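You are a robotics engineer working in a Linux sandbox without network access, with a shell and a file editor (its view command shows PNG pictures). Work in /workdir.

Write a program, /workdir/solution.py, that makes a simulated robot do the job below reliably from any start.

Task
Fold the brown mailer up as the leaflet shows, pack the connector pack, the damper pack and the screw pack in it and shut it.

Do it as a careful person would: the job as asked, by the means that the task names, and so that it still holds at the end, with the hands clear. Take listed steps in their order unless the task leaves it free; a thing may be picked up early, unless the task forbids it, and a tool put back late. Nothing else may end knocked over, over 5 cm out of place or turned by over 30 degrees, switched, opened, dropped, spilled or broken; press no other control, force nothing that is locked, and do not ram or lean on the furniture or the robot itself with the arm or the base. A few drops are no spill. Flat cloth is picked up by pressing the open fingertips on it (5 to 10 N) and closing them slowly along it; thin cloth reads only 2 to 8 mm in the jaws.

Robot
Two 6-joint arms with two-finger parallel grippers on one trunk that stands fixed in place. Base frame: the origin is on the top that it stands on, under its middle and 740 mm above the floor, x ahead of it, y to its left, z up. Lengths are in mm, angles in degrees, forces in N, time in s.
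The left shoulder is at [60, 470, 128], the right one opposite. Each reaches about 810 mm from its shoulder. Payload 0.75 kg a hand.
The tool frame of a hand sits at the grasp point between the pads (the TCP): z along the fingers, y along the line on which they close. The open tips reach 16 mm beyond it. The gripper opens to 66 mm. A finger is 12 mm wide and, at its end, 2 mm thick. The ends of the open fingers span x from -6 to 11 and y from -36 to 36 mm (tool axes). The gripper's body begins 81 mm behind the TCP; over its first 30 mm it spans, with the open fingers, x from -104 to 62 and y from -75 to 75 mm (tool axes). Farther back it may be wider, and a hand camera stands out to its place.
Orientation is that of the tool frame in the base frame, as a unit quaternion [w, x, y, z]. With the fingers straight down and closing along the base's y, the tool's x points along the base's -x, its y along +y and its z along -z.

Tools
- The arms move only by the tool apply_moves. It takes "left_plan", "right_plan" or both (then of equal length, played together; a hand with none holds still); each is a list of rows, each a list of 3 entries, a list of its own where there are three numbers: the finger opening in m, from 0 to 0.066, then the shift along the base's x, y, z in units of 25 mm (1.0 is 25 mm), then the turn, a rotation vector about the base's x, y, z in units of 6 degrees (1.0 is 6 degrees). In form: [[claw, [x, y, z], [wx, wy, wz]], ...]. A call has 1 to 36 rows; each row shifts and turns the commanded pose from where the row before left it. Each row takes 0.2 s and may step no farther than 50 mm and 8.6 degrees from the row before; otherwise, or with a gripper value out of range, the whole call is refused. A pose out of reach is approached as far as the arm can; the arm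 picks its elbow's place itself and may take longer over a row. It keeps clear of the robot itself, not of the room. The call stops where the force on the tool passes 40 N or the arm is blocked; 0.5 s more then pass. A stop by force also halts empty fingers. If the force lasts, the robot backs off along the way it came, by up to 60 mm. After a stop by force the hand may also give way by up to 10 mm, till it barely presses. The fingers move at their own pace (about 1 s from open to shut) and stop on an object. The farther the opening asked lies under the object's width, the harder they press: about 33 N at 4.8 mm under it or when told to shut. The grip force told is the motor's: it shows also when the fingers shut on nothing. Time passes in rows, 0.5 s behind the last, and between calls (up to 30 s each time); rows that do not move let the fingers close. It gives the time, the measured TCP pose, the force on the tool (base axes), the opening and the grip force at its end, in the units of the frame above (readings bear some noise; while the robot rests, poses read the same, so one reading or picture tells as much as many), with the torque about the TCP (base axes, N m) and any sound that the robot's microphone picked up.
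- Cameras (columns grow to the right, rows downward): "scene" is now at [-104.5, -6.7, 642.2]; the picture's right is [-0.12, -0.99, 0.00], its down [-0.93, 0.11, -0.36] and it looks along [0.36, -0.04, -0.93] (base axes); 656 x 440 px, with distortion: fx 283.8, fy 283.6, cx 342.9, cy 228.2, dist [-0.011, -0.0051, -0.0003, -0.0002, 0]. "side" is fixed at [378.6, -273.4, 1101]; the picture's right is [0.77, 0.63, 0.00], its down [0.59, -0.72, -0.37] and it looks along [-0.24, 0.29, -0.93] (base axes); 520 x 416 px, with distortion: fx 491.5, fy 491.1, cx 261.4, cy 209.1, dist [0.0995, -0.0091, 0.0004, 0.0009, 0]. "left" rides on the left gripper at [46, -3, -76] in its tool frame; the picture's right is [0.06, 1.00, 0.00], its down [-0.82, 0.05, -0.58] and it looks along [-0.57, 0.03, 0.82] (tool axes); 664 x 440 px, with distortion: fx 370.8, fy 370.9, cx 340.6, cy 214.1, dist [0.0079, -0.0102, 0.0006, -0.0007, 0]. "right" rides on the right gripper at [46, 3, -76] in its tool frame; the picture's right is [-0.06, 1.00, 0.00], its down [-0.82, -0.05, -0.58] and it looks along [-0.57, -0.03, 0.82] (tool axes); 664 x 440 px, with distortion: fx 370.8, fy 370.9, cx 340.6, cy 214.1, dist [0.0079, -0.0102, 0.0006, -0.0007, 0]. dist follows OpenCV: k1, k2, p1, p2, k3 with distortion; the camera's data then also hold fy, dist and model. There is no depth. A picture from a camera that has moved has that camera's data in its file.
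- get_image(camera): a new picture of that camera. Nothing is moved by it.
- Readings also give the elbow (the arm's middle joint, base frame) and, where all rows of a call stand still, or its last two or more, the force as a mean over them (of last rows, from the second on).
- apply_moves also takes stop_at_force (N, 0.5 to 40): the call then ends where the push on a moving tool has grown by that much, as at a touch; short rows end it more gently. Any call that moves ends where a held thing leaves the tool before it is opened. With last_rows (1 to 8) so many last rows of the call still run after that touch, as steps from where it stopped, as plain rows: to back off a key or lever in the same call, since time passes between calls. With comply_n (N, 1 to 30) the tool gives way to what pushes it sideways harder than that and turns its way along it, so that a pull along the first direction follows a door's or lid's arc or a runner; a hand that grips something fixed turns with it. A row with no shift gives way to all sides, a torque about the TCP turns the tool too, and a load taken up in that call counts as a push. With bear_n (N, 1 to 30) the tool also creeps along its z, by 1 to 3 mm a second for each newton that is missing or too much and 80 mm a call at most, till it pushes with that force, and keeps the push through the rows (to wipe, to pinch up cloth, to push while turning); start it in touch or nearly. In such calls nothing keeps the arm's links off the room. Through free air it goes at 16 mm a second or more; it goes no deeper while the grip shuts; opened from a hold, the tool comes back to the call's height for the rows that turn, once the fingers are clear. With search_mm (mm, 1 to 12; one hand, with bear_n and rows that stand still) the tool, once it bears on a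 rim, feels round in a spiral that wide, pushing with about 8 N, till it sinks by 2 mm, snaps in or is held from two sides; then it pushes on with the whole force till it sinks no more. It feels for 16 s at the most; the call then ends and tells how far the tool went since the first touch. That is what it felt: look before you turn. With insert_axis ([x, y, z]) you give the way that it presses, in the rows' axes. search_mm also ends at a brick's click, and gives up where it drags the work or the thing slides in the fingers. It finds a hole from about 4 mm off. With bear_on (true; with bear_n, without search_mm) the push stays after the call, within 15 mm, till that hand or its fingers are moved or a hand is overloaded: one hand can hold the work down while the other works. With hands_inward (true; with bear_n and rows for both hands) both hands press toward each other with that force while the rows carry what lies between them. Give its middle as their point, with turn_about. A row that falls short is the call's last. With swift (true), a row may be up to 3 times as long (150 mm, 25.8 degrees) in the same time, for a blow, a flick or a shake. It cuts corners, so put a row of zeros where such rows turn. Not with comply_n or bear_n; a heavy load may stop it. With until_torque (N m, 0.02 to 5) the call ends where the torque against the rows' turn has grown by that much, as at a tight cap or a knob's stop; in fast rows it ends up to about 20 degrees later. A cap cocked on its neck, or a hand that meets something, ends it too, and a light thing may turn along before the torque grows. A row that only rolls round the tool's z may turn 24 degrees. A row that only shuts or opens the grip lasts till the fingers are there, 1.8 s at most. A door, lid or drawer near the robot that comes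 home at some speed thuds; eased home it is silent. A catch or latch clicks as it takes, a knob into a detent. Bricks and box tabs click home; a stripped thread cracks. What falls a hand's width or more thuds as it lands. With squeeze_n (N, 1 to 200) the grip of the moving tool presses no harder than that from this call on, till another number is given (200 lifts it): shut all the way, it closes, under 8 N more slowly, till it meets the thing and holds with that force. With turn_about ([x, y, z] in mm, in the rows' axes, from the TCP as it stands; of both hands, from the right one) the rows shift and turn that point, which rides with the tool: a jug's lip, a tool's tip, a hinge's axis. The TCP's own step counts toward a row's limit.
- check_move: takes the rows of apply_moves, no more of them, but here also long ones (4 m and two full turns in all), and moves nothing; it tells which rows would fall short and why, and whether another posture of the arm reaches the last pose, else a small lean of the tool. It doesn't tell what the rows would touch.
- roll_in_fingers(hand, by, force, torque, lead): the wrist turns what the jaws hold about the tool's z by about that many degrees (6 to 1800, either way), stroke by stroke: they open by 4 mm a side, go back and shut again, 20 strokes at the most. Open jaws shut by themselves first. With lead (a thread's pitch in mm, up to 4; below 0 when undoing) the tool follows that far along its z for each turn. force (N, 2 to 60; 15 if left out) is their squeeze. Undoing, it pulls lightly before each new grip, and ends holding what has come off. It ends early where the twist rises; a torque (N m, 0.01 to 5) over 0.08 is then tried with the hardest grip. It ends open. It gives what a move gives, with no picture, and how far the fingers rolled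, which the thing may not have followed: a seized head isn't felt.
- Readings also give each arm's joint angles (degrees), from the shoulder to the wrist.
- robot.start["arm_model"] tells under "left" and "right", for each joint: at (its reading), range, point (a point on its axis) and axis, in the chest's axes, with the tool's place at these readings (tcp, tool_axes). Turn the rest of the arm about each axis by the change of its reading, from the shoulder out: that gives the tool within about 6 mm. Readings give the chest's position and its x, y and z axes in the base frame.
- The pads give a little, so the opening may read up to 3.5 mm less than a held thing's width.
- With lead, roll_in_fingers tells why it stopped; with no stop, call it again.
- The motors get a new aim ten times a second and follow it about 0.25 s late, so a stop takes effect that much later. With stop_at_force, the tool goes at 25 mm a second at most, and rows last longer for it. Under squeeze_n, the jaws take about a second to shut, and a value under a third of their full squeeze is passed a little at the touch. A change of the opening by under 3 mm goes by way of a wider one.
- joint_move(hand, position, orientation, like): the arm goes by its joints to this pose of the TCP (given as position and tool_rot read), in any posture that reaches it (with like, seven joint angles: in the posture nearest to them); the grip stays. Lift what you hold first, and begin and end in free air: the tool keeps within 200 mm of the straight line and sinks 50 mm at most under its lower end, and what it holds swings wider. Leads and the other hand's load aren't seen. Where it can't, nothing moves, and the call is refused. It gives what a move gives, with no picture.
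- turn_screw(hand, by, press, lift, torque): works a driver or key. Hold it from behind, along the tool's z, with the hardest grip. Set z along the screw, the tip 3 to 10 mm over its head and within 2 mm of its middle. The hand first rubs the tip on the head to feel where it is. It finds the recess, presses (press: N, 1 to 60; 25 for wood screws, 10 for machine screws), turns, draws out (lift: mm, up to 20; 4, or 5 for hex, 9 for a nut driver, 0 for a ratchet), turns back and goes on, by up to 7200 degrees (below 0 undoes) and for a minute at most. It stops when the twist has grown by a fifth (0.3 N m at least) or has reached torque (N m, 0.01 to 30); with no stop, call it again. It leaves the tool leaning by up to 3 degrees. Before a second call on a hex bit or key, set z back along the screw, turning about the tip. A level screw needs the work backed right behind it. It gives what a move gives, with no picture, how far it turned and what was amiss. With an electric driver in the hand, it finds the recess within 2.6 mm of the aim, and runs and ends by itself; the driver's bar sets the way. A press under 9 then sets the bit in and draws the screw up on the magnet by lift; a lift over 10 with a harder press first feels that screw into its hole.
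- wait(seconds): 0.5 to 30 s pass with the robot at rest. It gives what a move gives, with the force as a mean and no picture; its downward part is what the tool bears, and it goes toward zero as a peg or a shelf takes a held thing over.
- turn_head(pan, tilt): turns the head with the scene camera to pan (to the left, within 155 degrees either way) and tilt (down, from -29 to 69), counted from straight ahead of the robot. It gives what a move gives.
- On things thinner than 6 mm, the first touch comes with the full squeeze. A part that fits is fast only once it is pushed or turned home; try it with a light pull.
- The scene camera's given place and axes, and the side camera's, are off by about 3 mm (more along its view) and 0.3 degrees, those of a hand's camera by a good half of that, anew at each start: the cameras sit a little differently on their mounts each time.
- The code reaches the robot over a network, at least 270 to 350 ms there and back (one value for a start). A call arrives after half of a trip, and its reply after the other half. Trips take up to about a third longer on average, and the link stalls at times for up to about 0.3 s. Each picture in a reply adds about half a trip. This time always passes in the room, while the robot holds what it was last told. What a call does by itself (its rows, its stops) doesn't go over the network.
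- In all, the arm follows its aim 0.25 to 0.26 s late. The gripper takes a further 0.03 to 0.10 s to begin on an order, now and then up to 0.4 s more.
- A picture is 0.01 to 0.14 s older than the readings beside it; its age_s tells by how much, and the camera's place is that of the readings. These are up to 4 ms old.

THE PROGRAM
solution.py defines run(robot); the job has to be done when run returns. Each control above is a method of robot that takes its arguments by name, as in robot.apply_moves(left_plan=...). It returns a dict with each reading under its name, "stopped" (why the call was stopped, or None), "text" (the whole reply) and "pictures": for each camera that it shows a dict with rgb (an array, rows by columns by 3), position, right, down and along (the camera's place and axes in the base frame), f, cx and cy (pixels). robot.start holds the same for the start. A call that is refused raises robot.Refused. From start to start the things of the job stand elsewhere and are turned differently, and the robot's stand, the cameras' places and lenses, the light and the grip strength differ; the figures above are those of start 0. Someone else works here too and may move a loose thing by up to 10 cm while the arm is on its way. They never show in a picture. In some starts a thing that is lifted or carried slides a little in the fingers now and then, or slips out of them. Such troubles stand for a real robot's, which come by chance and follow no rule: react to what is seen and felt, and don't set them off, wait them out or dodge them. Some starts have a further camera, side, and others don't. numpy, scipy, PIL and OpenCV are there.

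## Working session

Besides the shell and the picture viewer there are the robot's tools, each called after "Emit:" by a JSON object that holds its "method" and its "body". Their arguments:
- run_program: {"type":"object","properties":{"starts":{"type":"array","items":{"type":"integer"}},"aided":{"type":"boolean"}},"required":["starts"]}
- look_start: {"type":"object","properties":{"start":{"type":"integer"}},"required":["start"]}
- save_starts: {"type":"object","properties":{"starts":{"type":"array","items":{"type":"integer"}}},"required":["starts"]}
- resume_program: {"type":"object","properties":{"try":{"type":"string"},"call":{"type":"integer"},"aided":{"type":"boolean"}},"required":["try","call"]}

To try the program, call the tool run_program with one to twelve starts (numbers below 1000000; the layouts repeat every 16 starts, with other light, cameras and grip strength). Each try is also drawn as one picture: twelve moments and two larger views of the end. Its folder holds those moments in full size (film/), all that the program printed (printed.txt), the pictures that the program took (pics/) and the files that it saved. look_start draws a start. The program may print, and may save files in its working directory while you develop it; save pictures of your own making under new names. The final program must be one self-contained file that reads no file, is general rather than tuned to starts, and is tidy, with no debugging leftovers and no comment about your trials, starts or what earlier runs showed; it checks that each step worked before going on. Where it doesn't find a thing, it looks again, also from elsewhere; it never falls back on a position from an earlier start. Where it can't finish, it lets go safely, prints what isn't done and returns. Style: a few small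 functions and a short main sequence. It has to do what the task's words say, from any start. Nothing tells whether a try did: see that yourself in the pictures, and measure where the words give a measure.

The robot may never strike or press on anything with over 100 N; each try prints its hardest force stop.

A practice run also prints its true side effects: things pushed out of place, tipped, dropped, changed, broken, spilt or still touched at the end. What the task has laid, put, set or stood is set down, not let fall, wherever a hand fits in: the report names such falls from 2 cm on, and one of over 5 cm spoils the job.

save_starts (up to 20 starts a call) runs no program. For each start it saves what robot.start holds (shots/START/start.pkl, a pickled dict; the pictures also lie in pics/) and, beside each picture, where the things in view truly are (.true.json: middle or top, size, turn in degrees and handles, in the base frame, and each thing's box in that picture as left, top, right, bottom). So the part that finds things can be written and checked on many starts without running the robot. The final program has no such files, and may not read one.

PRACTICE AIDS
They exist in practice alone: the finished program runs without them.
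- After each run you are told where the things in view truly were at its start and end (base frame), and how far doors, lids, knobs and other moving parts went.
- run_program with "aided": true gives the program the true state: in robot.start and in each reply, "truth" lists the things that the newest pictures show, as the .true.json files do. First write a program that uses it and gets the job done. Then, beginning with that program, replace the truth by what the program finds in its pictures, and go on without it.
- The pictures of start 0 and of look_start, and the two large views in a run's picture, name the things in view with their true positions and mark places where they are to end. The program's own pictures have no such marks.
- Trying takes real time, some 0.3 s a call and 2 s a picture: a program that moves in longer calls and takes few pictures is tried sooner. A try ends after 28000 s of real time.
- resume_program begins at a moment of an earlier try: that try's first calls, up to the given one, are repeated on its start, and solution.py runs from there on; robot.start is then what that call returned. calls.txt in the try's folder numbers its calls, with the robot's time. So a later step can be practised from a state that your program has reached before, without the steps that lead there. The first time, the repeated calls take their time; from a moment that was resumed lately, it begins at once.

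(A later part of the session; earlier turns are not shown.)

View /workdir/m0.png

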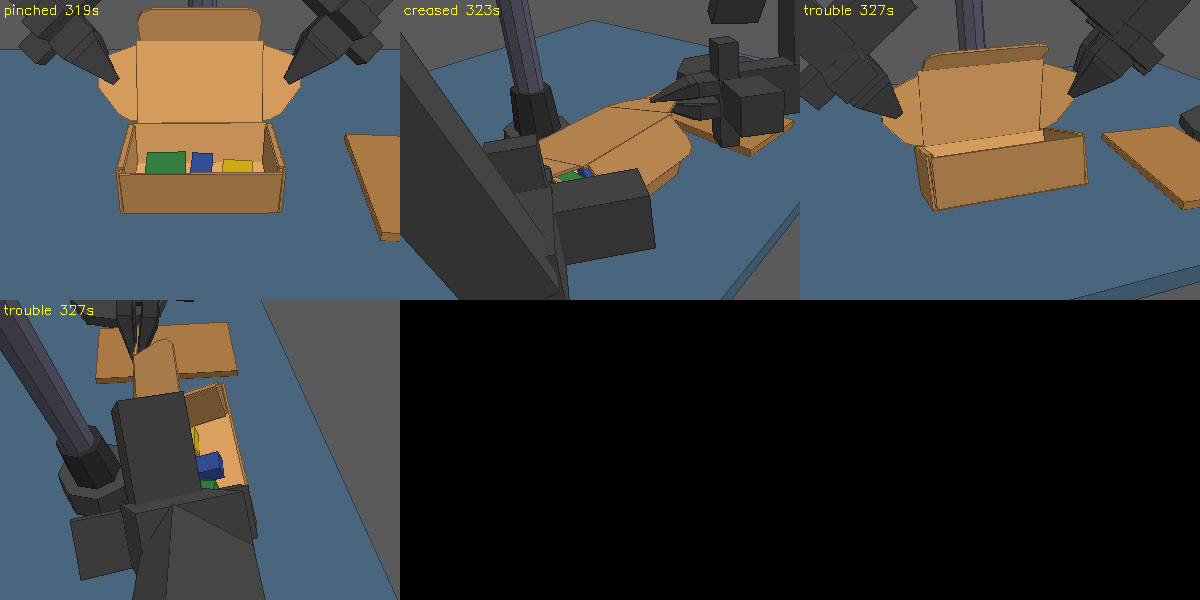

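```bash
cd /workdir/dev; wc -l *.py *.sh; cat lib.py
```

```text
    34 cal.py
    22 cal2.py
    11 crop.py
    22 cv0.py
    70 dbg.py
    24 e1.py
    18 e2.py
    30 e3.py
    30 e4.py
    15 e5.py
    31 e6.py
     7 e7.py
   163 lib.py
    95 lib0.py
   111 lib1.py
   146 lib2.py
    19 loc.py
    19 mont.py
     7 real.py
   218 sim.py
   247 steps.py
   167 steps1.py
   170 steps2.py
    33 t1.py
    15 t2.py
   213 vis.py
    56 vis1.py
     4 all.sh
     2 l.sh
     3 show.sh
  2002 total
import re

import cv2
import numpy as np
from scipy.optimize import least_squares
from scipy.spatial.transform import Rotation as Rot

L, R = 1, -1
NAME = {L: 'left', R: 'right'}
TIP = np.array([4., 0, 16])
PLAY = np.array([.12, .5, .43, .24, .22, .2])


class Trouble(Exception):
    """A step did not work."""


class Stopped(Trouble):
    """The robot ended a move early."""


def vec(*v): return np.array(v, float)
def cos(a): return np.cos(np.radians(a))
def sin(a): return np.sin(np.radians(a))
def euler(axes, angles): return Rot.from_euler(axes, angles, degrees=True)
def at_most(length, v): return v * length / max(length, np.linalg.norm(v))
def flat(x, y, yaw): return Frame(vec(x, y, 0), euler('z', yaw))


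class Frame:
    """A place and axes; for a hand, those of its fingertips, with the gap between them."""

    def __init__(self, at, rot, gap=0):
        self.at, self.rot, self.gap = at, rot, gap

    @property
    def yaw(self): return np.degrees(np.arctan2(*self.rot.apply([1, 0, 0])[1::-1]))
    def world(self, p): return self.at + self.rot.apply(p)
    def local(self, p): return self.rot.inv().apply(p - self.at)
    def shifted(self, x=0, y=0, z=0): return Frame(self.at + (x, y, z), self.rot, self.gap)
    def back(self, by): return Frame(self.world((0, 0, -by)), self.rot, self.gap)
    def opened(self, gap): return Frame(self.at, self.rot, gap)
    def carry(self, other): return Frame(self.world(other.at), self.rot * other.rot, other.gap)
    def relative(self, other): return Frame(self.local(other.at), self.rot.inv() * other.rot, other.gap)

    def hinged(self, point, axis, angle):
        rot = self.rot * Rot.from_rotvec(vec(*axis) * angle, degrees=True)
        return Frame(self.world(point) - rot.apply(point), rot)

    def hand(self, p, heading, pitch, roll=0, gap=0, side=L):
        """A hand's pose in this frame; with no roll the jaws close sideways. Side R mirrors it."""
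        return self.carry(Frame(vec(*p) * (1, side, 1), euler('ZYZ', [side * heading, 90 + pitch, side * roll]), gap))


def shoulder(h): return vec(60, 470 * h, 128)


def forward(h, q):
    fore = euler('ZY', [q[0], q[1] + q[2]])
    tool = fore * euler('ZYZ', q[3:])
    elbow = shoulder(h) + euler('ZY', q[:2]).apply([60, 0, 300])
    return Frame(elbow + fore.apply([0, 0, 300]) + tool.apply(TIP + (0, 0, 199.7)), tool)


def joints(h, pose):
    wrist = pose.world(-TIP - (0, 0, 199.7)) - shoulder(h)
    span, upper, crank = min(np.linalg.norm(wrist), 605), np.hypot(60, 300), np.arctan2(60, 300)
    waist = np.arctan2(wrist[1], wrist[0])
    lean = np.arctan2(np.hypot(*wrist[:2]), wrist[2]) - np.arccos((upper ** 2 + span ** 2 - 300 ** 2) / (2 * upper * span))
    bend = np.arccos((span ** 2 - upper ** 2 - 300 ** 2) / (600 * upper))
    hand = (Rot.from_euler('ZY', [waist, lean + bend]).inv() * pose.rot).as_euler('ZYZ')
    return np.degrees(np.r_[waist, lean - crank, bend + crank, hand])


def droop(q):
    """By how many degrees each joint gives way under the arm's own weight."""
    _, a, b, c, d, _ = (q + np.eye(7, 6)).T
    height = 486 * cos(a) - 97 * sin(a) + (351 + 100 * cos(d)) * cos(a + b) - 100 * sin(a + b) * sin(d) * cos(c)
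    return (height[6] - height[:6]) * (0, .092, .068, .266, .139, 0)


def with_offsets(h, pose, offsets):
    q = joints(h, pose)
    moved = forward(h, q + offsets)
    return Frame(pose.at + moved.at - forward(h, q).at, moved.rot, pose.gap)


def between(h, start, end, n):
    """n steps from start to end: the tips go straight, the wrist turns by its joints."""
    turns = np.linspace(joints(h, start), joints(h, end), n + 1)
    places = np.linspace([*start.at, start.gap], [*end.at, end.gap], n + 1)
    return [Frame(p[:3], forward(h, q).rot, p[3]) for p, q in zip(places, turns)]


def rows_needed(h, start, end, step):
    way = between(h, start, end, 6)
    swing = 6 * max(np.degrees((b.rot * a.rot.inv()).magnitude()) for a, b in zip(way, way[1:]))
    return int(max(swing / 7.8, np.linalg.norm(end.at - start.at) / step, abs(end.gap - start.gap) / 13)) + 1


class Arms:
    """Moves the hands through poses, allowing for the joints' offsets, droop and friction."""

    def __init__(self, robot):
        self.robot, self.now = robot, robot.start
        self.offsets = {h: np.zeros(6) for h in NAME}
        self.lead = {h: np.zeros(6) for h in NAME}
        self.goal = {h: self.reading(h) for h in NAME}
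        self.sent = {h: with_offsets(h, pose, -droop(joints(h, pose))) for h, pose in self.goal.items()}

    def reading(self, h):
        rot = Rot.from_quat(np.roll(self.now[NAME[h] + '_tool_rot'], -1))
        return Frame(self.now[NAME[h] + '_position'] + rot.apply(TIP), rot, self.now[NAME[h] + '_finger_gap'])

    def pose(self, h): return with_offsets(h, self.reading(h), self.offsets[h])
    def force(self, h): return vec(*self.now[NAME[h] + '_wrist_force'])

    def row(self, h, pose):
        q = joints(h, pose)
        self.lead[h] = np.clip(self.lead[h] + 2 * (q - joints(h, self.goal[h])), -PLAY, PLAY)
        old, new = self.sent[h], with_offsets(h, pose, self.lead[h] - droop(q) - self.offsets[h])
        shift = at_most(49, new.world(-TIP) - old.world(-TIP))
        turn = at_most(8.5, (new.rot * old.rot.inv()).as_rotvec(degrees=True))
        rot = Rot.from_rotvec(turn, degrees=True) * old.rot
        self.sent[h], self.goal[h] = Frame(old.world(-TIP) + shift + rot.apply(TIP), rot), pose
        note_joints(h, joints(h, new))  # DBG
        return [float(np.clip(pose.gap, 0, 66)) / 1000, (shift / 25).tolist(), (turn / 6).tolist()]

    def move(self, paths, step=40, rest=0, loose=False, **options):
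        """Leads each hand through its poses, step mm a row, then stands still for rest rows.

        With loose, the fingers only guide the work, and the move goes on where it slides out of them."""
        paths = {h: [self.goal[h], *(p if isinstance(p, list) else [p])] for h, p in paths.items()}
        poses = []
        for k in range(max(map(len, paths.values())) - 1):
            legs = {h: (p[min(k, len(p) - 1)], p[min(k + 1, len(p) - 1)]) for h, p in paths.items()}
            n = max(rows_needed(h, *leg, step) for h, leg in legs.items())
            poses += zip(*[between(h, *leg, n)[1:] for h, leg in legs.items()])
        poses += poses[-1:] * rest
        while poses:
            plans = {NAME[h] + '_plan': [self.row(h, p[i]) for p in poses[:36]] for i, h in enumerate(paths)}
            self.now = self.robot.apply_moves(**plans, **options)
            note(self, paths)  # DBG
            if self.now['stopped']:
                for h in paths:
                    self.sent[h], self.goal[h] = self.reading(h), self.pose(h).opened(self.goal[h].gap)
                slid = re.search(r'row (\d+).*left the tool', self.now['text'])
                if not (loose and slid):
                    raise Stopped(self.now['stopped'])
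                poses = poses[int(slid[1]) - 1:]
            elif 'out of reach' in self.now['text']:
                raise Trouble('a pose was out of reach')
            else:
                poses = poses[36:]

    def press(self, h, force):
        """Lowers the aim until the hand presses down with about that force."""
        for _ in range(10):
            short = force - self.force(h)[2]
            if short < 2:
                return
            self.move({h: self.goal[h].shifted(z=-np.clip(short * .7, 2, 6))})
        raise Trouble('the hand found nothing to press on')
```

```bash
cd /workdir/dev; cat steps.py
```

```text
TABLE = flat(0, 0, 0)
def front(box, angle): return box.hinged((59.2, 0, 1.5), (0, -1, 0), angle)
def rear(box, angle): return box.hinged((-59.2, 0, 1.5), (0, 1, 0), angle)
def glide(box, goal, n=4): return [flat(*p) for p in np.linspace([*box.at[:2], box.yaw], [*goal.at[:2], goal.yaw], n + 1)[1:]]

def aside(h): return TABLE.hand((300, 260, 170), -75, 65, -30, side=h)

def survey(arms, eyes):
    arms.robot.turn_head(pan=0, tilt=63)
    arms.move({h: aside(h).opened(66) for h in NAME})
    scene = eyes.look()
    eyes.search(scene)
    eyes.fit([scene], [(eyes.mailer, 'place', vec(10, 10, 3))])
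    views, over = [scene], flat(*eyes.box.at[:2], 0)
    for pose in (((40, 120, 160), -90, 25, -130), ((-30, 100, 110), -90, 55, -90), ((-30, 90, 130), -90, 90, -90),
                 ((0, 150, 120), -90, 90, 0), ((120, 100, 100), -135, 70, 0)):
        arms.move({h: over.hand(*pose, 66, h) for h in NAME}, rest=1)
        views += [eyes.look(h) for h in NAME]
    eyes.calibrate(views)
    eyes.edge = table_edge(scene)
    note_fit(eyes, views, (), {}); log(eyes.edge, arms.offsets)  # DBG

def tow_to_edge(arms, eyes):
    for _ in range(4):
        box = eyes.box
        way = (eyes.edge + 4, -190) - box.world((59, -30, 0))[:2]
        if abs(way[0]) < 12 and abs(way[1]) < 45:
            return
        pin = TABLE.hand(box.world((20, 0, 3)), 70, 80, 0)
        arms.move({R: [pin.shifted(z=70), pin.shifted(z=10), pin.shifted(z=-3)], L: aside(L)})
        stroke = way * (1.05 + 14 / np.linalg.norm(way))
        parts = int(np.linalg.norm(stroke) / 45) + 1
        for _ in range(parts):
            arms.press(R, 8)
            arms.move({R: arms.goal[R].shifted(*stroke / parts)}, step=8)
        here = Frame(arms.pose(R).at, pin.rot)
        arms.move({R: [here, here.shifted(z=30), aside(R)]})
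        eyes.mailer['place'] += (*way, 0)
        eyes.locate()
    raise Trouble('tow')

def raise_front_wall(arms, eyes):
    box, goal = eyes.locate(), flat(295, -200, -15)
    grip = TABLE.hand((92, -75, 1.5), 135, 0, 90)
    shut = front(box, 35).carry(grip)
    def near(x, z): return shut.shifted(*box.rot.apply((x, 0, z))).opened(66)
    arms.move({R: [near(10, 50), near(32, 25), near(32, -10)]})
    arms.move({R: [near(-10, -10), shut]}, step=15, rest=3)
    snap(arms, 'pinched')
    arms.move({R: [front(b, a).carry(grip) for b, a in zip([box] + glide(box, goal), (60, 70, 80, 90, 102))]})
    arms.move({R: [front(goal, a).carry(grip) for a in (80, 60)]})
    free = arms.goal[R].opened(26)
    arms.move({R: [free, free.back(40).shifted(z=50)]})

def raise_back_wall(arms, eyes):
    take_front_wall(arms, eyes, R)
    carry(arms, eyes, R, flat(295, -210, -60), flat(eyes.edge - 46, -150, -90))
    arms.move({R: [wall_grip(eyes.box, R, a) for a in (105, 120, 138, 138, 120, 100, 78)]})
    free = arms.goal[R].opened(24)
    arms.move({R: [free, free.back(70), eyes.box.hand((90, 0, 150), 180, 60, 90)]})
    box = eyes.locate('front')
    hold, steep = box.hand((18, 10, 4), 180, 60, 90), box.hand((5, 10, 20), 180, 72, 90)
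    def push(angle, r, y=10, swing=0, off=2): return box.hand(rear(TABLE, angle).world((-59.2 - r, y, -off)), -swing, np.interp(angle, [0, 30, 70, 110, 165], [30, 15, 15, 22, 38]))
    under = push(0, 222, 66, 20, 20)
    arms.move({R: [steep.shifted(z=80), steep, hold.shifted(z=15)], L: [under.shifted(y=25, z=110), under.shifted(y=25), under]})
    arms.move({R: hold.shifted(z=-10)}, step=10)
    arms.press(R, 16)
    arms.move({L: [push(*p) for p in ((8, 220, 66, 20), (20, 215, 60, 20), (35, 205, 50, 20), (50, 190, 40, 15), (65, 170, 25, 10), (75, 120, 10, 10), (75, 50, 10, 10))]}, step=25)
    snap(arms, 'behind')
    for a in (120, 135, 145, 152):
        arms.move({L: push(a, 50)}, step=10)
    snap(arms, 'over')
    arms.move({L: [push(a, 52, off=6) for a in (150, 125, 100, 75)]}, step=20)
    arms.move({R: [hold.shifted(z=5), hold.back(20).shifted(z=20), hold.back(70).shifted(z=30), hold.back(140)], L: [push(70, 70, off=70), push(70, 70, 150, 20, 100), aside(L)]})

def carry(arms, eyes, h, *goals):
    """The hand that grips the mailer slides it through the goals."""
    grip = eyes.box.relative(arms.goal[h])
    way = [eyes.box] + [b for start, goal in zip((eyes.box, *goals), goals) for b in glide(start, goal)]
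    arms.move({h: [b.carry(grip) for b in way]})
    eyes.mailer['place'] = vec(*way[-1].at[:2], way[-1].yaw)

def wall_grip(box, h, angle, gap=0): return front(box, angle).hand((90, 58, 1.5), 204, 0, -90, gap, h)

def take_front_wall(arms, eyes, h):
    box = eyes.locate('front', 'back', 'lid')
    def grip(angle, gap=0): return wall_grip(box, h, angle, gap)
    ready = grip(eyes.mailer['front'], 40)
    arms.move({h: [grip(88, 40).back(130), ready.back(55)]})
    arms.move({h: [ready, ready.opened(0), ready.opened(0), grip(88)]}, step=20)

def park(arms, eyes, h, *goals):
    arms.move({h: arms.goal[h].shifted(z=arms.pose(h).at[2] + 1 - arms.goal[h].at[2])})
    carry(arms, eyes, h, *goals)
    arms.move({h: arms.goal[h].shifted(z=-6)})
    arms.press(h, 10)
    snap(arms, 'parked', el=40, dist=800)

def at_edge(eyes, h): return flat(eyes.edge - 58, -60, -25 * h)
def to_pole(h): return [flat(0, 0, -6 - 34 * h).carry(flat(x, y, 0)) for x, y in ((245, -55), (185, 35), (104, -28 + 18 * h))]

def fold_ear(arms, box, h, end):
    def push(angle, off=7, z=24):
        p = (end * (59.2 - 42 * sin(angle) + off * cos(angle)), 95 + 42 * cos(angle) + off * sin(angle) / 3, z)
        return box.hand(p, -90 + end * np.interp(angle, [-20, 45, 120, 160], [-25, 0, 0, 12]), 38, -90, side=h)
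    arms.move({h: [push(-20, 22).back(20).shifted(z=60), push(-20, 22).back(20), push(-20, 22)]})
    arms.move({h: [push(a) for a in range(-10, 100, 20)]}, step=10)
    arms.move({h: [push(a) for a in (110, 130, 150, 165)]}, step=10)
    snap(arms, 'ear', az=20 * h, el=50, dist=500)
    arms.move({h: [push(a) for a in (140, 115, 90)] + [push(90).back(100), aside(h)]}, step=20)

def over_side(box, h, y, z, pitch, gap=0):
    """A pose beside the side wall, with the upper fingertip at (y, z)."""
    p = np.interp(y, [110, 200], [10, 25]), y + gap / 2 * sin(pitch), z - gap / 2 * cos(pitch)
    return box.hand(p, -90, pitch, -90, gap, h)

def under_flap(box, h, angle, pitch=0): return over_side(box, h, 98.2 + 105 * cos(angle - 2), 1.5 + 105 * sin(angle - 2), pitch or 10 + angle / 4)

def raise_side(arms, eyes, h):
    park(arms, eyes, -h, flat(eyes.edge - 58, -60, -25 * h))
    box = eyes.locate('back', 'lid')
    arms.move({h: [over_side(box, h, *p) for p in ((265, 110, 30), (265, 40, 15), (255, -25, 10), (205, -25, 10))]})
    arms.move({h: [under_flap(box, h, a) for a in (0, 15, 30, 45, 60, 75, 90, 96)]}, step=15)
    snap(arms, 'up', az=box.yaw, el=10, dist=500)

def square_at_pole(arms, eyes):
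    box = eyes.box
    arms.move({L: [under_flap(box, L, a) for a in (75, 55, 40)] + [over_side(box, L, 230, 110, 30), aside(L)]}, step=25)
    park(arms, eyes, R, *to_pole(L))
    box = eyes.locate('back', 'lid', ('outer', L))
    arms.move({L: [over_side(box, L, 235, 130, 35), over_side(box, L, 228, 50, 30)]})
    arms.move({L: [under_flap(box, L, a, 30) for a in (30, 45, 60, 75, 90)]}, step=15)

def roll_side(arms, eyes, h):
    box = eyes.box
    def roll(b):
        r, pitch = np.interp(b, [90, 150], [35, 57]), np.interp(b, [0, 90, 140], [35, 52, 90])
        y, z = 98.2 - 6.8 * sin(min(b, 90)) - (r - 3) * sin(b) + 2 * cos(b), 64.7 + 6.8 * cos(min(b, 90)) + r * cos(b) + 2 * sin(b)
        return over_side(box, h, y, z, pitch, 58 if b < 90 else (103 - y) / sin(pitch))
    for b in ((20, 45, 70, 90), (110, 130, 150), (160,), (170, 180)):
        arms.move({h: [roll(x) for x in b]}, step=8)
    arms.move({h: arms.goal[h].opened(0)}, rest=3)
    free = arms.goal[h].opened(26)
    top = box.hand((5, 93, 66), -90, 90, -90, 0, h)
    arms.move({h: [free, free.back(75), top.shifted(z=15)]})
    arms.move({h: top.shifted(z=-4)}, step=8)
    arms.press(h, 20)
    arms.move({h: [top.shifted(z=25), aside(h)]})
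    snap(arms, 'shut', az=box.yaw, el=30, dist=500)

def let_go(arms, h):
    free = Frame(arms.pose(h).at, arms.goal[h].rot)
    arms.move({h: [free, free.opened(30), free.opened(30).back(70), aside(h)]})

def ears(arms, eyes, h):
    take_front_wall(arms, eyes, -h)
    park(arms, eyes, -h, flat(240, -70, -25 * h))
    box = eyes.locate('back', 'lid')
    fold_ear(arms, box, h, 1)
    fold_ear(arms, box, h, -1)

def hand_over(arms, eyes):
    park(arms, eyes, R, flat(240, -20, 10))
    let_go(arms, R)

def lid_at(box, angle): return box.carry(Frame(vec(-59.2, 0, 64.3), euler('y', angle)))

def bend_tuck(arms, eyes):
    park(arms, eyes, L, flat(270, -10, 25))
    box, lean = eyes.locate('lid'), eyes.mailer['lid']
    def grip(lid, tuck, gap=0): return lid_at(box, lid).hinged((0, 0, 113), (0, 1, 0), tuck).hand((0, 60, 143), -90, 30, 0, gap, R)
    ready = grip(lean, eyes.mailer['tuck'], 60)
    arms.move({R: [ready.back(110), ready.back(40)]})
    arms.move({R: [ready, ready.opened(0)]}, step=15, rest=2)
    arms.move({R: [grip(lean, a) for a in (20, 40, 60, 80, 100, 122)]})
    snap(arms, 'tuck', az=box.yaw - 40, el=25)
    arms.move({R: [grip(lean, a) for a in (100, 80, 60)]})
    free = arms.goal[R].opened(40)
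    arms.move({R: [free, free.back(110), aside(R)]})

def stand_at_pole(arms, eyes):
    park(arms, eyes, L, flat(200, -10, 0), flat(120, -5, 0))
    let_go(arms, L)

def wings_in(arms, eyes):
    box, lean = eyes.locate('lid', 'tuck'), eyes.mailer['lid']
    def grip(h, lid, wing, gap=0): return lid_at(box, lid).hinged((0, 87 * h, 0), (0, 0, -h), wing).hand((0, 117, 58), -90, 46, 0, gap, h)
    ready = {h: grip(h, lean, 0, 50) for h in NAME}
    arms.move({h: [ready[h].shifted(90, 35 * h, 48), ready[h].shifted(-10, 5 * h, 48)] for h in NAME})
    arms.move({h: [ready[h], ready[h].opened(0)] for h in NAME}, step=15, rest=2)
    snap(arms, 'pinched', az=box.yaw, el=30)
    arms.move({h: [grip(h, a, 0) for a in (10, 30, 50, 65, 78)] for h in NAME})
    snap(arms, 'creased', az=box.yaw - 50, el=30)
    arms.move({h: [grip(h, a, 0) for a in (60, 40, 20, 4)] + [grip(h, 4, a) for a in (20, 40, 60, 80, 92)] for h in NAME})
    snap(arms, 'bent', az=box.yaw - 50, el=30)
    arms.move({h: [grip(h, a, 92) for a in (20, 30, 38)] for h in NAME}, step=10)
    arms.move({h: arms.goal[h].opened(18) for h in NAME}, rest=2)
    snap(arms, 'in', az=box.yaw + 70, el=20)
    out = {h: Frame(arms.goal[h].back(42).at, grip(h, 38, 85).rot, 18) for h in NAME}
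    arms.move({h: [out[h], out[h].shifted(y=90 * h, z=20), aside(h)] for h in NAME})
    snap(arms, 'free', az=box.yaw + 70, el=20)

PACKS = {'cp': (70, 52, 32, -49), 'dp': (90, 28, 22, 5), 'sp': (60, 40, 20, 50)}
def pack(arms, eyes):
    for name, (length, width, height, y) in PACKS.items():
        box = eyes.locate('lid')
        grip = TABLE.hand((0, 0, height - 12), 180, 75, 180)
        for z in (100, 45, 30):
            found = flat(*TT[name]['centre'][:2], TT[name]['yaw'] % 180 - 180).shifted(z=12)
            over = found.carry(grip).opened(66)
            arms.move({L: over.shifted(z=z)})
            eyes.look(L); log(TT[name])
        arms.move({L: [over, over.opened(0)]}, step=10, rest=2)
        down = box.carry(Frame(vec(-4, y, 3), euler('x', y / 9))).carry(grip)
        arms.move({L: [arms.goal[L].shifted(z=85), down.shifted(*box.rot.apply((70, 100 - y, 90))), down.shifted(*box.rot.apply((50, 0, 85))), down.shifted(z=80)]})
        arms.move({L: down}, step=10)
        snap(arms, name, az=box.yaw - 30, el=40)
        free = down.opened(width + 6)
        arms.move({L: [free, free, free.shifted(z=75), free.shifted(*box.rot.apply((60, 0, 95))), aside(L)]}, step=20)
        log(TT[name])

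def shut_lid(arms, eyes):
    box, lean = eyes.locate('lid', 'tuck'), eyes.mailer['lid']
    def astride(angle, gap=None):
        gap, pitch = gap or np.interp(angle, [68, 76], [38, 60]), np.interp(angle, [68, 90], [66, 15])
        return lid_at(box, angle).hand((-2 + gap / 2 * sin(pitch), 10, 88 + gap / 2 * cos(pitch)), 0, pitch, 90, gap)
    start = astride(lean, 64)
    arms.move({L: [start.back(70).shifted(y=100, z=30), start.back(70)]})
    arms.move({L: start}, step=10)
    snap(arms, 'start', az=box.yaw - 80, el=10)
    arms.move({L: astride(lean + 5)}, step=8, loose=True)
    for a in (55, 62, 68, 76, 84, 92):
        arms.move({L: astride(a)}, step=8, loose=True)
        if a in (55, 62, 68, 76): snap(arms, 'tuck', az=box.yaw - 80, el=10)
    arms.press(L, 10)
    arms.move({L: [arms.goal[L].shifted(z=50), aside(L)]}, step=20)
    snap(arms, 'end', az=box.yaw - 40, el=25)

def side(f, h):
    g = lambda arms, eyes: f(arms, eyes, h)
    g.__name__ = f.__name__ + NAME[h]
    return g

STEPS = [survey, tow_to_edge, raise_front_wall, raise_back_wall, side(ears, L), side(raise_side, L), square_at_pole, side(roll_side, L), hand_over,
         side(ears, R), side(raise_side, R), side(roll_side, R), bend_tuck, stand_at_pole, pack, wings_in, shut_lid]
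```

```bash
cd /workdir/dev; cat vis.py; cat dbg.py; cat real.py; cat l.sh all.sh show.sh
```

```text
def blank():
    """The mailer's panels, name: (parent, point on the crease, its axis, clockwise outline), as they lie flat."""
    def both(half): return half + [(x, -y) for x, y in half[::-1]]
    panels = {'base': (None, None, None, both([(-59.2, 98.2), (59.2, 98.2)])),
              'front': ('base', (59.2, 0), (0, -1), both([(59.2, 95), (121.5, 95)])),
              'back': ('base', (-59.2, 0), (0, 1), both([(-122, 95), (-59.2, 95)])),
              'lid': ('back', (-122, 0), (0, 1), both([(-235, 87), (-122, 87)])),
              'tuck': ('lid', (-235, 0), (0, 1), both([(-291, 62), (-285, 75), (-272, 81), (-235, 81)]))}
    ear = [(61.1, 95), (61.1, 149), (104, 149), (118, 124), (119, 95)]
    for h in NAME:
        for name, parent, y, outline in (
                ('front ear', 'front', 95, ear), ('back ear', 'back', 95, [(-x, y) for x, y in ear[::-1]]),
                ('outer', 'base', 98.2, [(-60, 98.2), (-60, 161.4), (60, 161.4), (60, 98.2)]),
                ('top', ('outer', h), 161.4, [(-56, 161.4), (-56, 168.2), (56, 168.2), (56, 161.4)]),
                ('inner', ('top', h), 168.2, [(-56, 168.2), (-53, 229.5), (53, 229.5), (56, 168.2)]),
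                ('wing', 'lid', 87, [(-229, 87), (-210, 140), (-172, 140), (-152, 130), (-135, 113), (-126, 97), (-125, 87)])):
            panels[name, h] = (parent, (0, h * y), (h, 0), [(x, h * y) for x, y in outline[::h]])
    return panels


PANELS = blank()


def folded(box, angles):
    """For each panel, the frame that takes it from the flat blank to where it is at these crease angles."""
    frames = {'base': box}
    for name, (parent, point, axis, _) in PANELS.items():
        if parent:
            frames[name] = frames[parent].hinged((*point, 1.5), (*axis, 0), angles[name]) if angles.get(name) else frames[parent]
    return frames


def rim(outline):
    """Points along an outline, and the outward normals there."""
    points, normals = [], []
    for a, b in zip(outline, outline[1:] + outline[:1]):
        side = vec(*b, 0) - (*a, 0)
        n = max(1, int(np.linalg.norm(side) / 5))
        points += [(*a, 1.5) + side * (i + .5) / n for i in range(n)]
        normals += [vec(-side[1], side[0], 0) / np.linalg.norm(side)] * n
    return np.array(points), np.array(normals)


RIMS = {name: rim(panel[3]) for name, panel in PANELS.items()}


def sample(image, px):
    found = cv2.remap(image, np.float32(px).reshape(len(px), -1, 2), None, cv2.INTER_LINEAR, borderMode=cv2.BORDER_REPLICATE)
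    return found.reshape(px.shape[:-1] + image.shape[2:])


class View:
    """A picture with its camera."""

    def __init__(self, picture, hand=None, reading=None):
        self.hand, self.reading = hand, reading
        self.picture = picture  # DBG
        self.told = self.camera = Frame(vec(*picture['position']), Rot.from_matrix(np.transpose([picture[k] for k in ('right', 'down', 'along')])))
        self.focal, self.middle = vec(picture['f'], picture.get('fy', picture['f'])), vec(picture['cx'], picture['cy'])
        self.dist = picture.get('dist', [0] * 5)
        self.rgb = cv2.GaussianBlur(np.float32(picture['rgb']), (0, 0), .8)
        self.warmth = (self.rgb[..., 0] - self.rgb[..., 2]) / (self.rgb.sum(2) + 30)
        bright = self.rgb.max(2)
        dark = cv2.morphologyEx(np.uint8((bright < .42 * np.percentile(bright, 90)) & (abs(self.warmth) < .1)), cv2.MORPH_OPEN, np.ones((5, 5)))
        self.dark = np.float32(cv2.dilate(dark, np.ones((9, 9))))

    def pixels(self, points):
        p = (points - self.camera.at) @ self.camera.rot.as_matrix()
        x, y = np.moveaxis(p[..., :2] / np.maximum(p[..., 2:], 5), -1, 0)
        k1, k2, p1, p2, k3 = self.dist
        r = np.minimum(x * x + y * y, 2.5)
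        k = 1 + k1 * r + k2 * r ** 2 + k3 * r ** 3 + 2 * p1 * y + 2 * p2 * x
        return np.stack([x * k + p2 * r, y * k + p1 * r], -1) * self.focal + self.middle

    def shows(self, px):
        """Which of these pixels are in the picture and not on one of the robot's dark limbs."""
        return np.all((px > 2) & (px < vec(*self.dark.shape[::-1]) - 3), -1) & (sample(self.dark, px) < .1)

    def silhouette(self, frames):
        mask = np.zeros_like(self.dark)
        for name, frame in frames.items():
            corners = frame.world([(*p, z) for p in PANELS[name][3] for z in (0, 3)])
            cv2.fillConvexPoly(mask, cv2.convexHull(np.int32(self.pixels(corners).round())), 1)
        return mask

    def contour(self, frames, reach):
        """Per panel: its points on the model's silhouette, their pixels, the outward direction and reach (mm) in pixels."""
        mask = self.silhouette(frames)
        for name, frame in frames.items():
            points, normals = RIMS[name]
            eye = frame.local(self.camera.at) - points
            points = points - np.outer(np.sign(eye[:, 2] * (eye * normals).sum(1)), (0, 0, 1.5))
            px = self.pixels(frame.world(points))
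            out = (self.pixels(frame.world(points + np.cross(normals, (0, 0, 1)))) - px) @ [[0, -1], [1, 0]] * np.sign(eye[:, 2:])
            out /= np.linalg.norm(out, axis=1, keepdims=True) + 1e-9
            span = np.clip(reach * self.focal[0] / np.linalg.norm(eye, axis=1, keepdims=True), 2, 60)
            good = (sample(mask, px + 3 * out) + sample(mask, px + (span + 2) * out) < .1) & self.shows(px)
            if good.any():
                yield name, points[good], px[good], out[good], span[good]

    def step(self, px, out):
        """How much warmer the colour is on the inner side of these pixels than on the outer."""
        return sample(self.warmth, px - out) - sample(self.warmth, px + out)

    def matches(self, frames, reach):
        """Pairs the model's silhouette with the card's edge near it."""
        for name, points, px, out, span in self.contour(frames, reach):
            probes = px + np.multiply.outer(np.linspace(-1, 1, 41), out * span)
            drop = self.step(probes, 1.5 * out)
            edge = probes[drop.argmax(0), np.arange(len(px))]
            good = (drop.max(0) > .045) & self.shows(edge)
            if good.any():
                yield self, name, points[good], edge[good], (out / span)[good]

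    def agreement(self, frames):
        """The share of the model's silhouette that lies on an edge of the card."""
        steps = [self.step(px, 2 * out) for _, _, px, out, _ in self.contour(frames, 2)]
        return np.mean(np.concatenate(steps + [np.zeros(10)]) > .045)


class Eyes:
    """Keeps a model of the mailer, and of the errors of joints and cameras, fitted to pictures."""

    def __init__(self, arms):
        self.arms = arms
        self.mounts = {h: np.zeros(6) for h in (L, R, None)}
        self.mailer = {**dict.fromkeys(PANELS, 0.), 'place': vec(180, -40, 0)}

    @property
    def box(self): return flat(*self.mailer['place'])

    def look(self, h=None):
        name = NAME.get(h, 'scene')
        return self.aim(View(self.arms.robot.get_image(camera=name)['pictures'][name], h, h and self.arms.reading(h)))

    def aim(self, view):
        h, camera = view.hand, view.told
        if h:
            camera = with_offsets(h, view.reading, self.arms.offsets[h]).carry(view.reading.relative(camera))
        view.camera = camera.carry(Frame(self.mounts[h][:3], Rot.from_rotvec(self.mounts[h][3:], degrees=True)))
        return view

    def fit(self, views, free, reaches=(16, 12, 8, 6, 4, 3, 2, 2)):
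        """Adjusts free, a list of (dict, key, spread), to the pictures."""
        starts = [np.copy(store[key]) for store, key, _ in free]
        x = np.zeros(sum(s.size for s in starts))

        def adopt(x):
            for (store, key, spread), start, part in zip(free, starts, np.split(x, np.cumsum([s.size for s in starts]))):
                store[key] = start + spread * part.reshape(start.shape)
            for view in views:
                self.aim(view)
            return folded(self.box, self.mailer)

        def misses(x):
            frames = adopt(x)
            return 4 * np.concatenate([((view.pixels(frames[name].world(points)) - edge) * out).sum(1)
                                       for view, name, points, edge, out in pairs])
        for reach in reaches:
            frames = adopt(x)
            pairs = [pair for view in views for pair in view.matches(frames, reach)]
            if not pairs:
                break
            miss = misses(x)
            slopes = np.array([misses(x + .01 * unit) - miss for unit in np.eye(len(x))]) / .01
            change = np.zeros_like(x)
            for _ in range(8):
                weighted = slopes * .3 / (1 + (miss + change @ slopes) ** 2)
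                change = -np.linalg.solve(weighted @ slopes.T + np.eye(len(x)), weighted @ miss + x)
            x = x + change
        adopt(x)

    def calibrate(self, views):
        free = [(self.mailer, 'place', vec(8, 8, 2)), (self.mounts, None, vec(3, 3, 5, .3, .3, .3))]
        for h in NAME:
            free += [(self.arms.offsets, h, vec(1, 1, 1, 3, 3, 3)), (self.mounts, h, vec(2, 2, 3, .2, .2, .2))]
        self.fit(views, free, (25, 20, 14, 10, 6, 4, 2, 1.5, 1.5))

    def search(self, view, far=160, turn=60):
        """Puts the model where its silhouette suits the picture best, within far mm and turn degrees."""
        shifts = np.arange(-far, far + 1, 8)
        grid = np.array([(x, y, 0) for x in shifts for y in shifts])
        best = []
        for yaw in np.arange(-turn, turn + 1, 4):
            place = self.mailer['place'] + (0, 0, yaw)
            frames = folded(flat(*place), self.mailer)
            steps = [view.step(view.pixels(frames[name].world(points[::3]) + grid[:, None]), 4 * out[::3])
                     for name, points, _, out, _ in view.contour(frames, 8)]
            score = np.clip(np.hstack(steps), -.15, .15).mean(1)
            best.append((score.max(), *place + grid[score.argmax()]))
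        self.mailer['place'] = vec(*max(best)[1:])

    def locate(self, *creases, hands=()):
        """Measures where the mailer is and how far these creases are bent."""
        views = [self.look(h) for h in (None, *hands)]
        before = dict(self.mailer)  # DBG
        if CHEAT: self.mailer.update(true_angles(), place=vec(*true_box().at[:2], true_box().yaw))  # DBG
        free = [(self.mailer, 'place', vec(10, 10, 3))] + [(self.mailer, c, 15) for c in creases]
        self.fit(views, free)
        if views[0].agreement(folded(self.box, self.mailer)) < .7:
            self.search(views[0])
            self.fit(views, free)
        note_fit(self, views, creases, before)  # DBG
        return self.box


def table_edge(view):
    """The x at which the table's colour ends."""
    xs = np.arange(220, 520)
    profile = np.percentile(sample(view.warmth, view.pixels(vec(*[[(x, y, 0) for y in range(-350, 200, 5)] for x in xs]))), 15, axis=1)
    return xs[4 + np.argmax(profile[8:] - profile[:-8])]
import pickle
np.set_printoptions(precision=1, suppress=True, linewidth=200)
_log = open('log.txt', 'w')
def log(*a): print(*a, file=_log, flush=True)
TT = {}
def tr(r):
    for t in r.get('truth', []):
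        n = t['name'].replace('brown mailer ', '').replace('left', 'R').replace('right', 'L')
        TT[''.join(w[0] for w in n.split()) if ' ' in n else n] = t
def true_box(): m = TT['bm']; return flat(m['centre'][0], m['centre'][1], (m['yaw'] - 90 + 115) % 180 - 115)
_shown = {}
def state(full=False):
    if 'bm' not in TT: return ''
    m = TT['bm']; now = {n: round(t['now']) for n, t in sorted(TT.items()) if 'now' in t}; now['box'] = '%.0f,%.0f,%.0f/%.0f/%.0f' % (*m['centre'], true_box().yaw, m['tilt'])
    new = {n: v for n, v in now.items() if (v != _shown.get(n) or full if n == 'box' else abs(v - (0 if full else _shown.get(n, 0))) > 1)}
    _shown.update(new); return ' '.join('%s=%s' % x for x in new.items())
HIST = []
def note_joints(h, q, seen={}):
    HIST.append(('row', h, q))
    if (q[1] * abs(sin(q[0])) < -25 or q[4] < 14 or q[4] > 123 or abs(q[3]) > 165 or abs(q[5]) > 165 or q[1] > 67 or q[2] > 168 or q[2] < 30): _low[h] = q
_low = {}
def note(s, hands):
    tr(s.now); HIST.extend(('end', h, joints(h, s.reading(h)), s.force(h)) for h in hands)
    if _low: log('   !! joints', _low); _low.clear()
    extra = [l for l in s.now['text'].split('\n') if not l.startswith(('clock', 'left_', 'right_', 'chest', 'head', 'left joints', 'right joints'))]
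    if extra: log('   !!', ' | '.join(extra)[:300])
    if FRESH and not hasattr(s.robot, 'snap'): tr(s.robot.get_image(camera=FRESH))
    B = true_box() if 'bm' in TT else flat(0, 0, 0); f = lambda v: '(%d %d %d)' % tuple(np.round(v))
    log('%.0f' % s.now['clock'], *['%s%s e%s r%.0f F%s g%.0f' % (NAME[h][0], f(B.local(s.pose(h).at)), f(B.rot.inv().apply(s.pose(h).at - s.goal[h].at)), np.degrees((s.pose(h).rot * s.goal[h].rot.inv()).magnitude()), f(B.rot.inv().apply(s.force(h))), s.pose(h).gap) for h in hands], '|', state())
def snap(arms, label='', **kw):
    if hasattr(arms.robot, 'snap'): arms.robot.snap(label, **kw)
    elif SNAP: tr(arms.robot.get_image(camera=SNAP)); log('  #', label, state())
SNAP = 'side'; FRESH = None
def draw(eyes, view, scale=1, crop=None):
    im = cv2.resize(view.rgb[..., ::-1].astype('uint8'), None, fx=scale, fy=scale, interpolation=cv2.INTER_AREA if scale < 1 else cv2.INTER_CUBIC)
    for n, f in folded(eyes.box, eyes.mailer).items():
        cv2.polylines(im, [np.int32(((view.pixels(f.world([(*p, 1.5) for p in PANELS[n][3]])) + .5) * scale - .5) * 8)], True, (0, 255, 0), 1, cv2.LINE_AA, 3)
    if crop:
        c = view.pixels(eyes.box.world((-20, 0, 40))) * scale; im = cv2.getRectSubPix(im, crop, tuple(map(float, c)))
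    return im
SHORT = {'fw': 'front', 'bw': 'back', 'lid': 'lid', 'tf': 'tuck'}
for _h, _c in ((L, 'L'), (R, 'R')): SHORT.update({_c + k: (v, _h) for k, v in dict(fe='front ear', be='back ear', ow='outer', wt='top', iw='inner', lw='wing').items()})
def true_angles(): return {SHORT[n]: t['now'] for n, t in TT.items() if n in SHORT}
class Counted:
    def __init__(s, robot, n): s._r, s.n, s.start, s.Refused = robot, n, robot.start, robot.Refused
    def __getattr__(s, k):
        if k.startswith('_') or k == 'snap': raise AttributeError(k)
        def call(**kw): s.n += 1; r = getattr(s._r, k)(**kw); tr(r); return r
        return call
def run_steps(robot, a, b, saved):
    import base64, traceback, copy
    if saved:
        A, E, n, T = pickle.loads(base64.b64decode(saved)); TT.update(T); arms = Arms.__new__(Arms); arms.__dict__ = unpack(A); arms.robot = Counted(robot, n); eyes = Eyes(arms); eyes.__dict__.update(unpack(E)); eyes.mailer = {**dict.fromkeys(PANELS, 0.), **eyes.mailer}
    else: arms = Arms(Counted(robot, 0)); eyes = Eyes(arms); tr(robot.start)
    try:
        for i in range(a, min(b + 1, len(STEPS))):
            log('==', i, getattr(STEPS[i], '__name__', ''), 'call', arms.robot.n, state(True)); STEPS[i](arms, eyes)
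            A = {k: v for k, v in arms.__dict__.items() if k != 'robot'}; A['now'] = {k: v for k, v in arms.now.items() if k not in ('pictures', 'truth')}
            pickle.dump((pack_up(A), pack_up({k: v for k, v in eyes.__dict__.items() if k not in ('arms', 'views')}), arms.robot.n, TT), open('st%d.pkl' % (i + 1), 'wb'))
    except Trouble as e: log('TROUBLE', e); snap(arms)
    except Exception: log(traceback.format_exc()[-900:])
    pickle.dump(HIST, open('hist.pkl', 'wb')); log('== end call', arms.robot.n, state(True))
def pack_up(o): return {k: pack_up(v) for k, v in o.items()} if isinstance(o, dict) else ('F', o.at, o.rot.as_quat(), o.gap) if isinstance(o, Frame) else o
def unpack(o): return {k: unpack(v) for k, v in o.items()} if isinstance(o, dict) else Frame(o[1], Rot.from_quat(o[2]), o[3]) if isinstance(o, tuple) and len(o) == 4 and isinstance(o[0], str) else o
_seen = []
def note_fit(eyes, views, creases, before):
    T = true_angles(); B = true_box() if 'bm' in TT else eyes.box; back = {v: k for k, v in SHORT.items()}
    log('  see %d' % len(_seen), eyes.mailer['place'], 'err', eyes.mailer['place'] - (*B.at[:2], B.yaw), *['%s %.0f(%.0f)' % (back[c], eyes.mailer[c], T.get(c, np.nan)) for c in creases], 'q', *['%.2f' % v.agreement(folded(eyes.box, eyes.mailer)) for v in views])
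    pickle.dump(dict(views=[(v.picture, v.hand, pack_up(v.reading)) for v in views], offsets=eyes.arms.offsets, mounts=eyes.mounts, before=before, after=dict(eyes.mailer), creases=creases, true=dict(T, place=vec(*B.at[:2], B.yaw)), hands={h: pack_up(eyes.arms.pose(h)) for h in NAME}, TT=TT), open('see%02d.pkl' % len(_seen), 'wb')); _seen.append(0)
CHEAT = True
"""real.py first last [run folder with st<first>.pkl] [K=V ...]"""
import sys, base64, pickle, glob
a, b = int(sys.argv[1]), int(sys.argv[2]); rest = sys.argv[3:]; saved = ''
if a:
    d = glob.glob('/workdir/runs/%s*' % rest.pop(0))[0]; raw = open('%s/st%d.pkl' % (d, a), 'rb').read(); saved = base64.b64encode(raw).decode(); print('resume', d.split('/')[-1], 'call', pickle.loads(raw)[2])
src = ''.join(open('/workdir/dev/%s.py' % n).read() for n in ('lib', 'dbg', 'vis', 'steps'))
open('/workdir/solution.py', 'w').write(src + '\n' + '\n'.join(rest) + '\ndef run(robot): run_steps(robot, %d, %d, %r)\n' % (a, b, saved))
#!/bin/bash
python3 /workdir/dev/loc.py "$@" | cut -c1-200 | grep -vE '^   !! HIT ((back wall/foot|pole/tuck flap|pole/lid) [0-5]\.[0-9],? ?)+$'
#!/bin/bash
# all.sh last layouts...
last=$1; shift
for n in "$@"; do echo "-- $n"; python3 /workdir/dev/loc.py 1 $last n=$n | grep -E '^==|!!|TROUBLE|Error' | sed -E 's/^== ([0-9]+) .*/[\1]/; s/ *!! *//' | grep -v '^HIT left rail/lid [0-9.]*$' | cut -c1-150 | tr '\n' ' '; echo; done
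#!/bin/bash
# show.sh [cols] [scale] [pattern]
cd /workdir; D=$(ls -dt runs/* | head -1); echo $D; cat $D/log.txt | cut -c1-220; python3 dev/crop.py ${1:-4} ${2:-0.9} $(ls $D/pics/*.png | grep -v /000_ | grep -E "${3:-side}")
```

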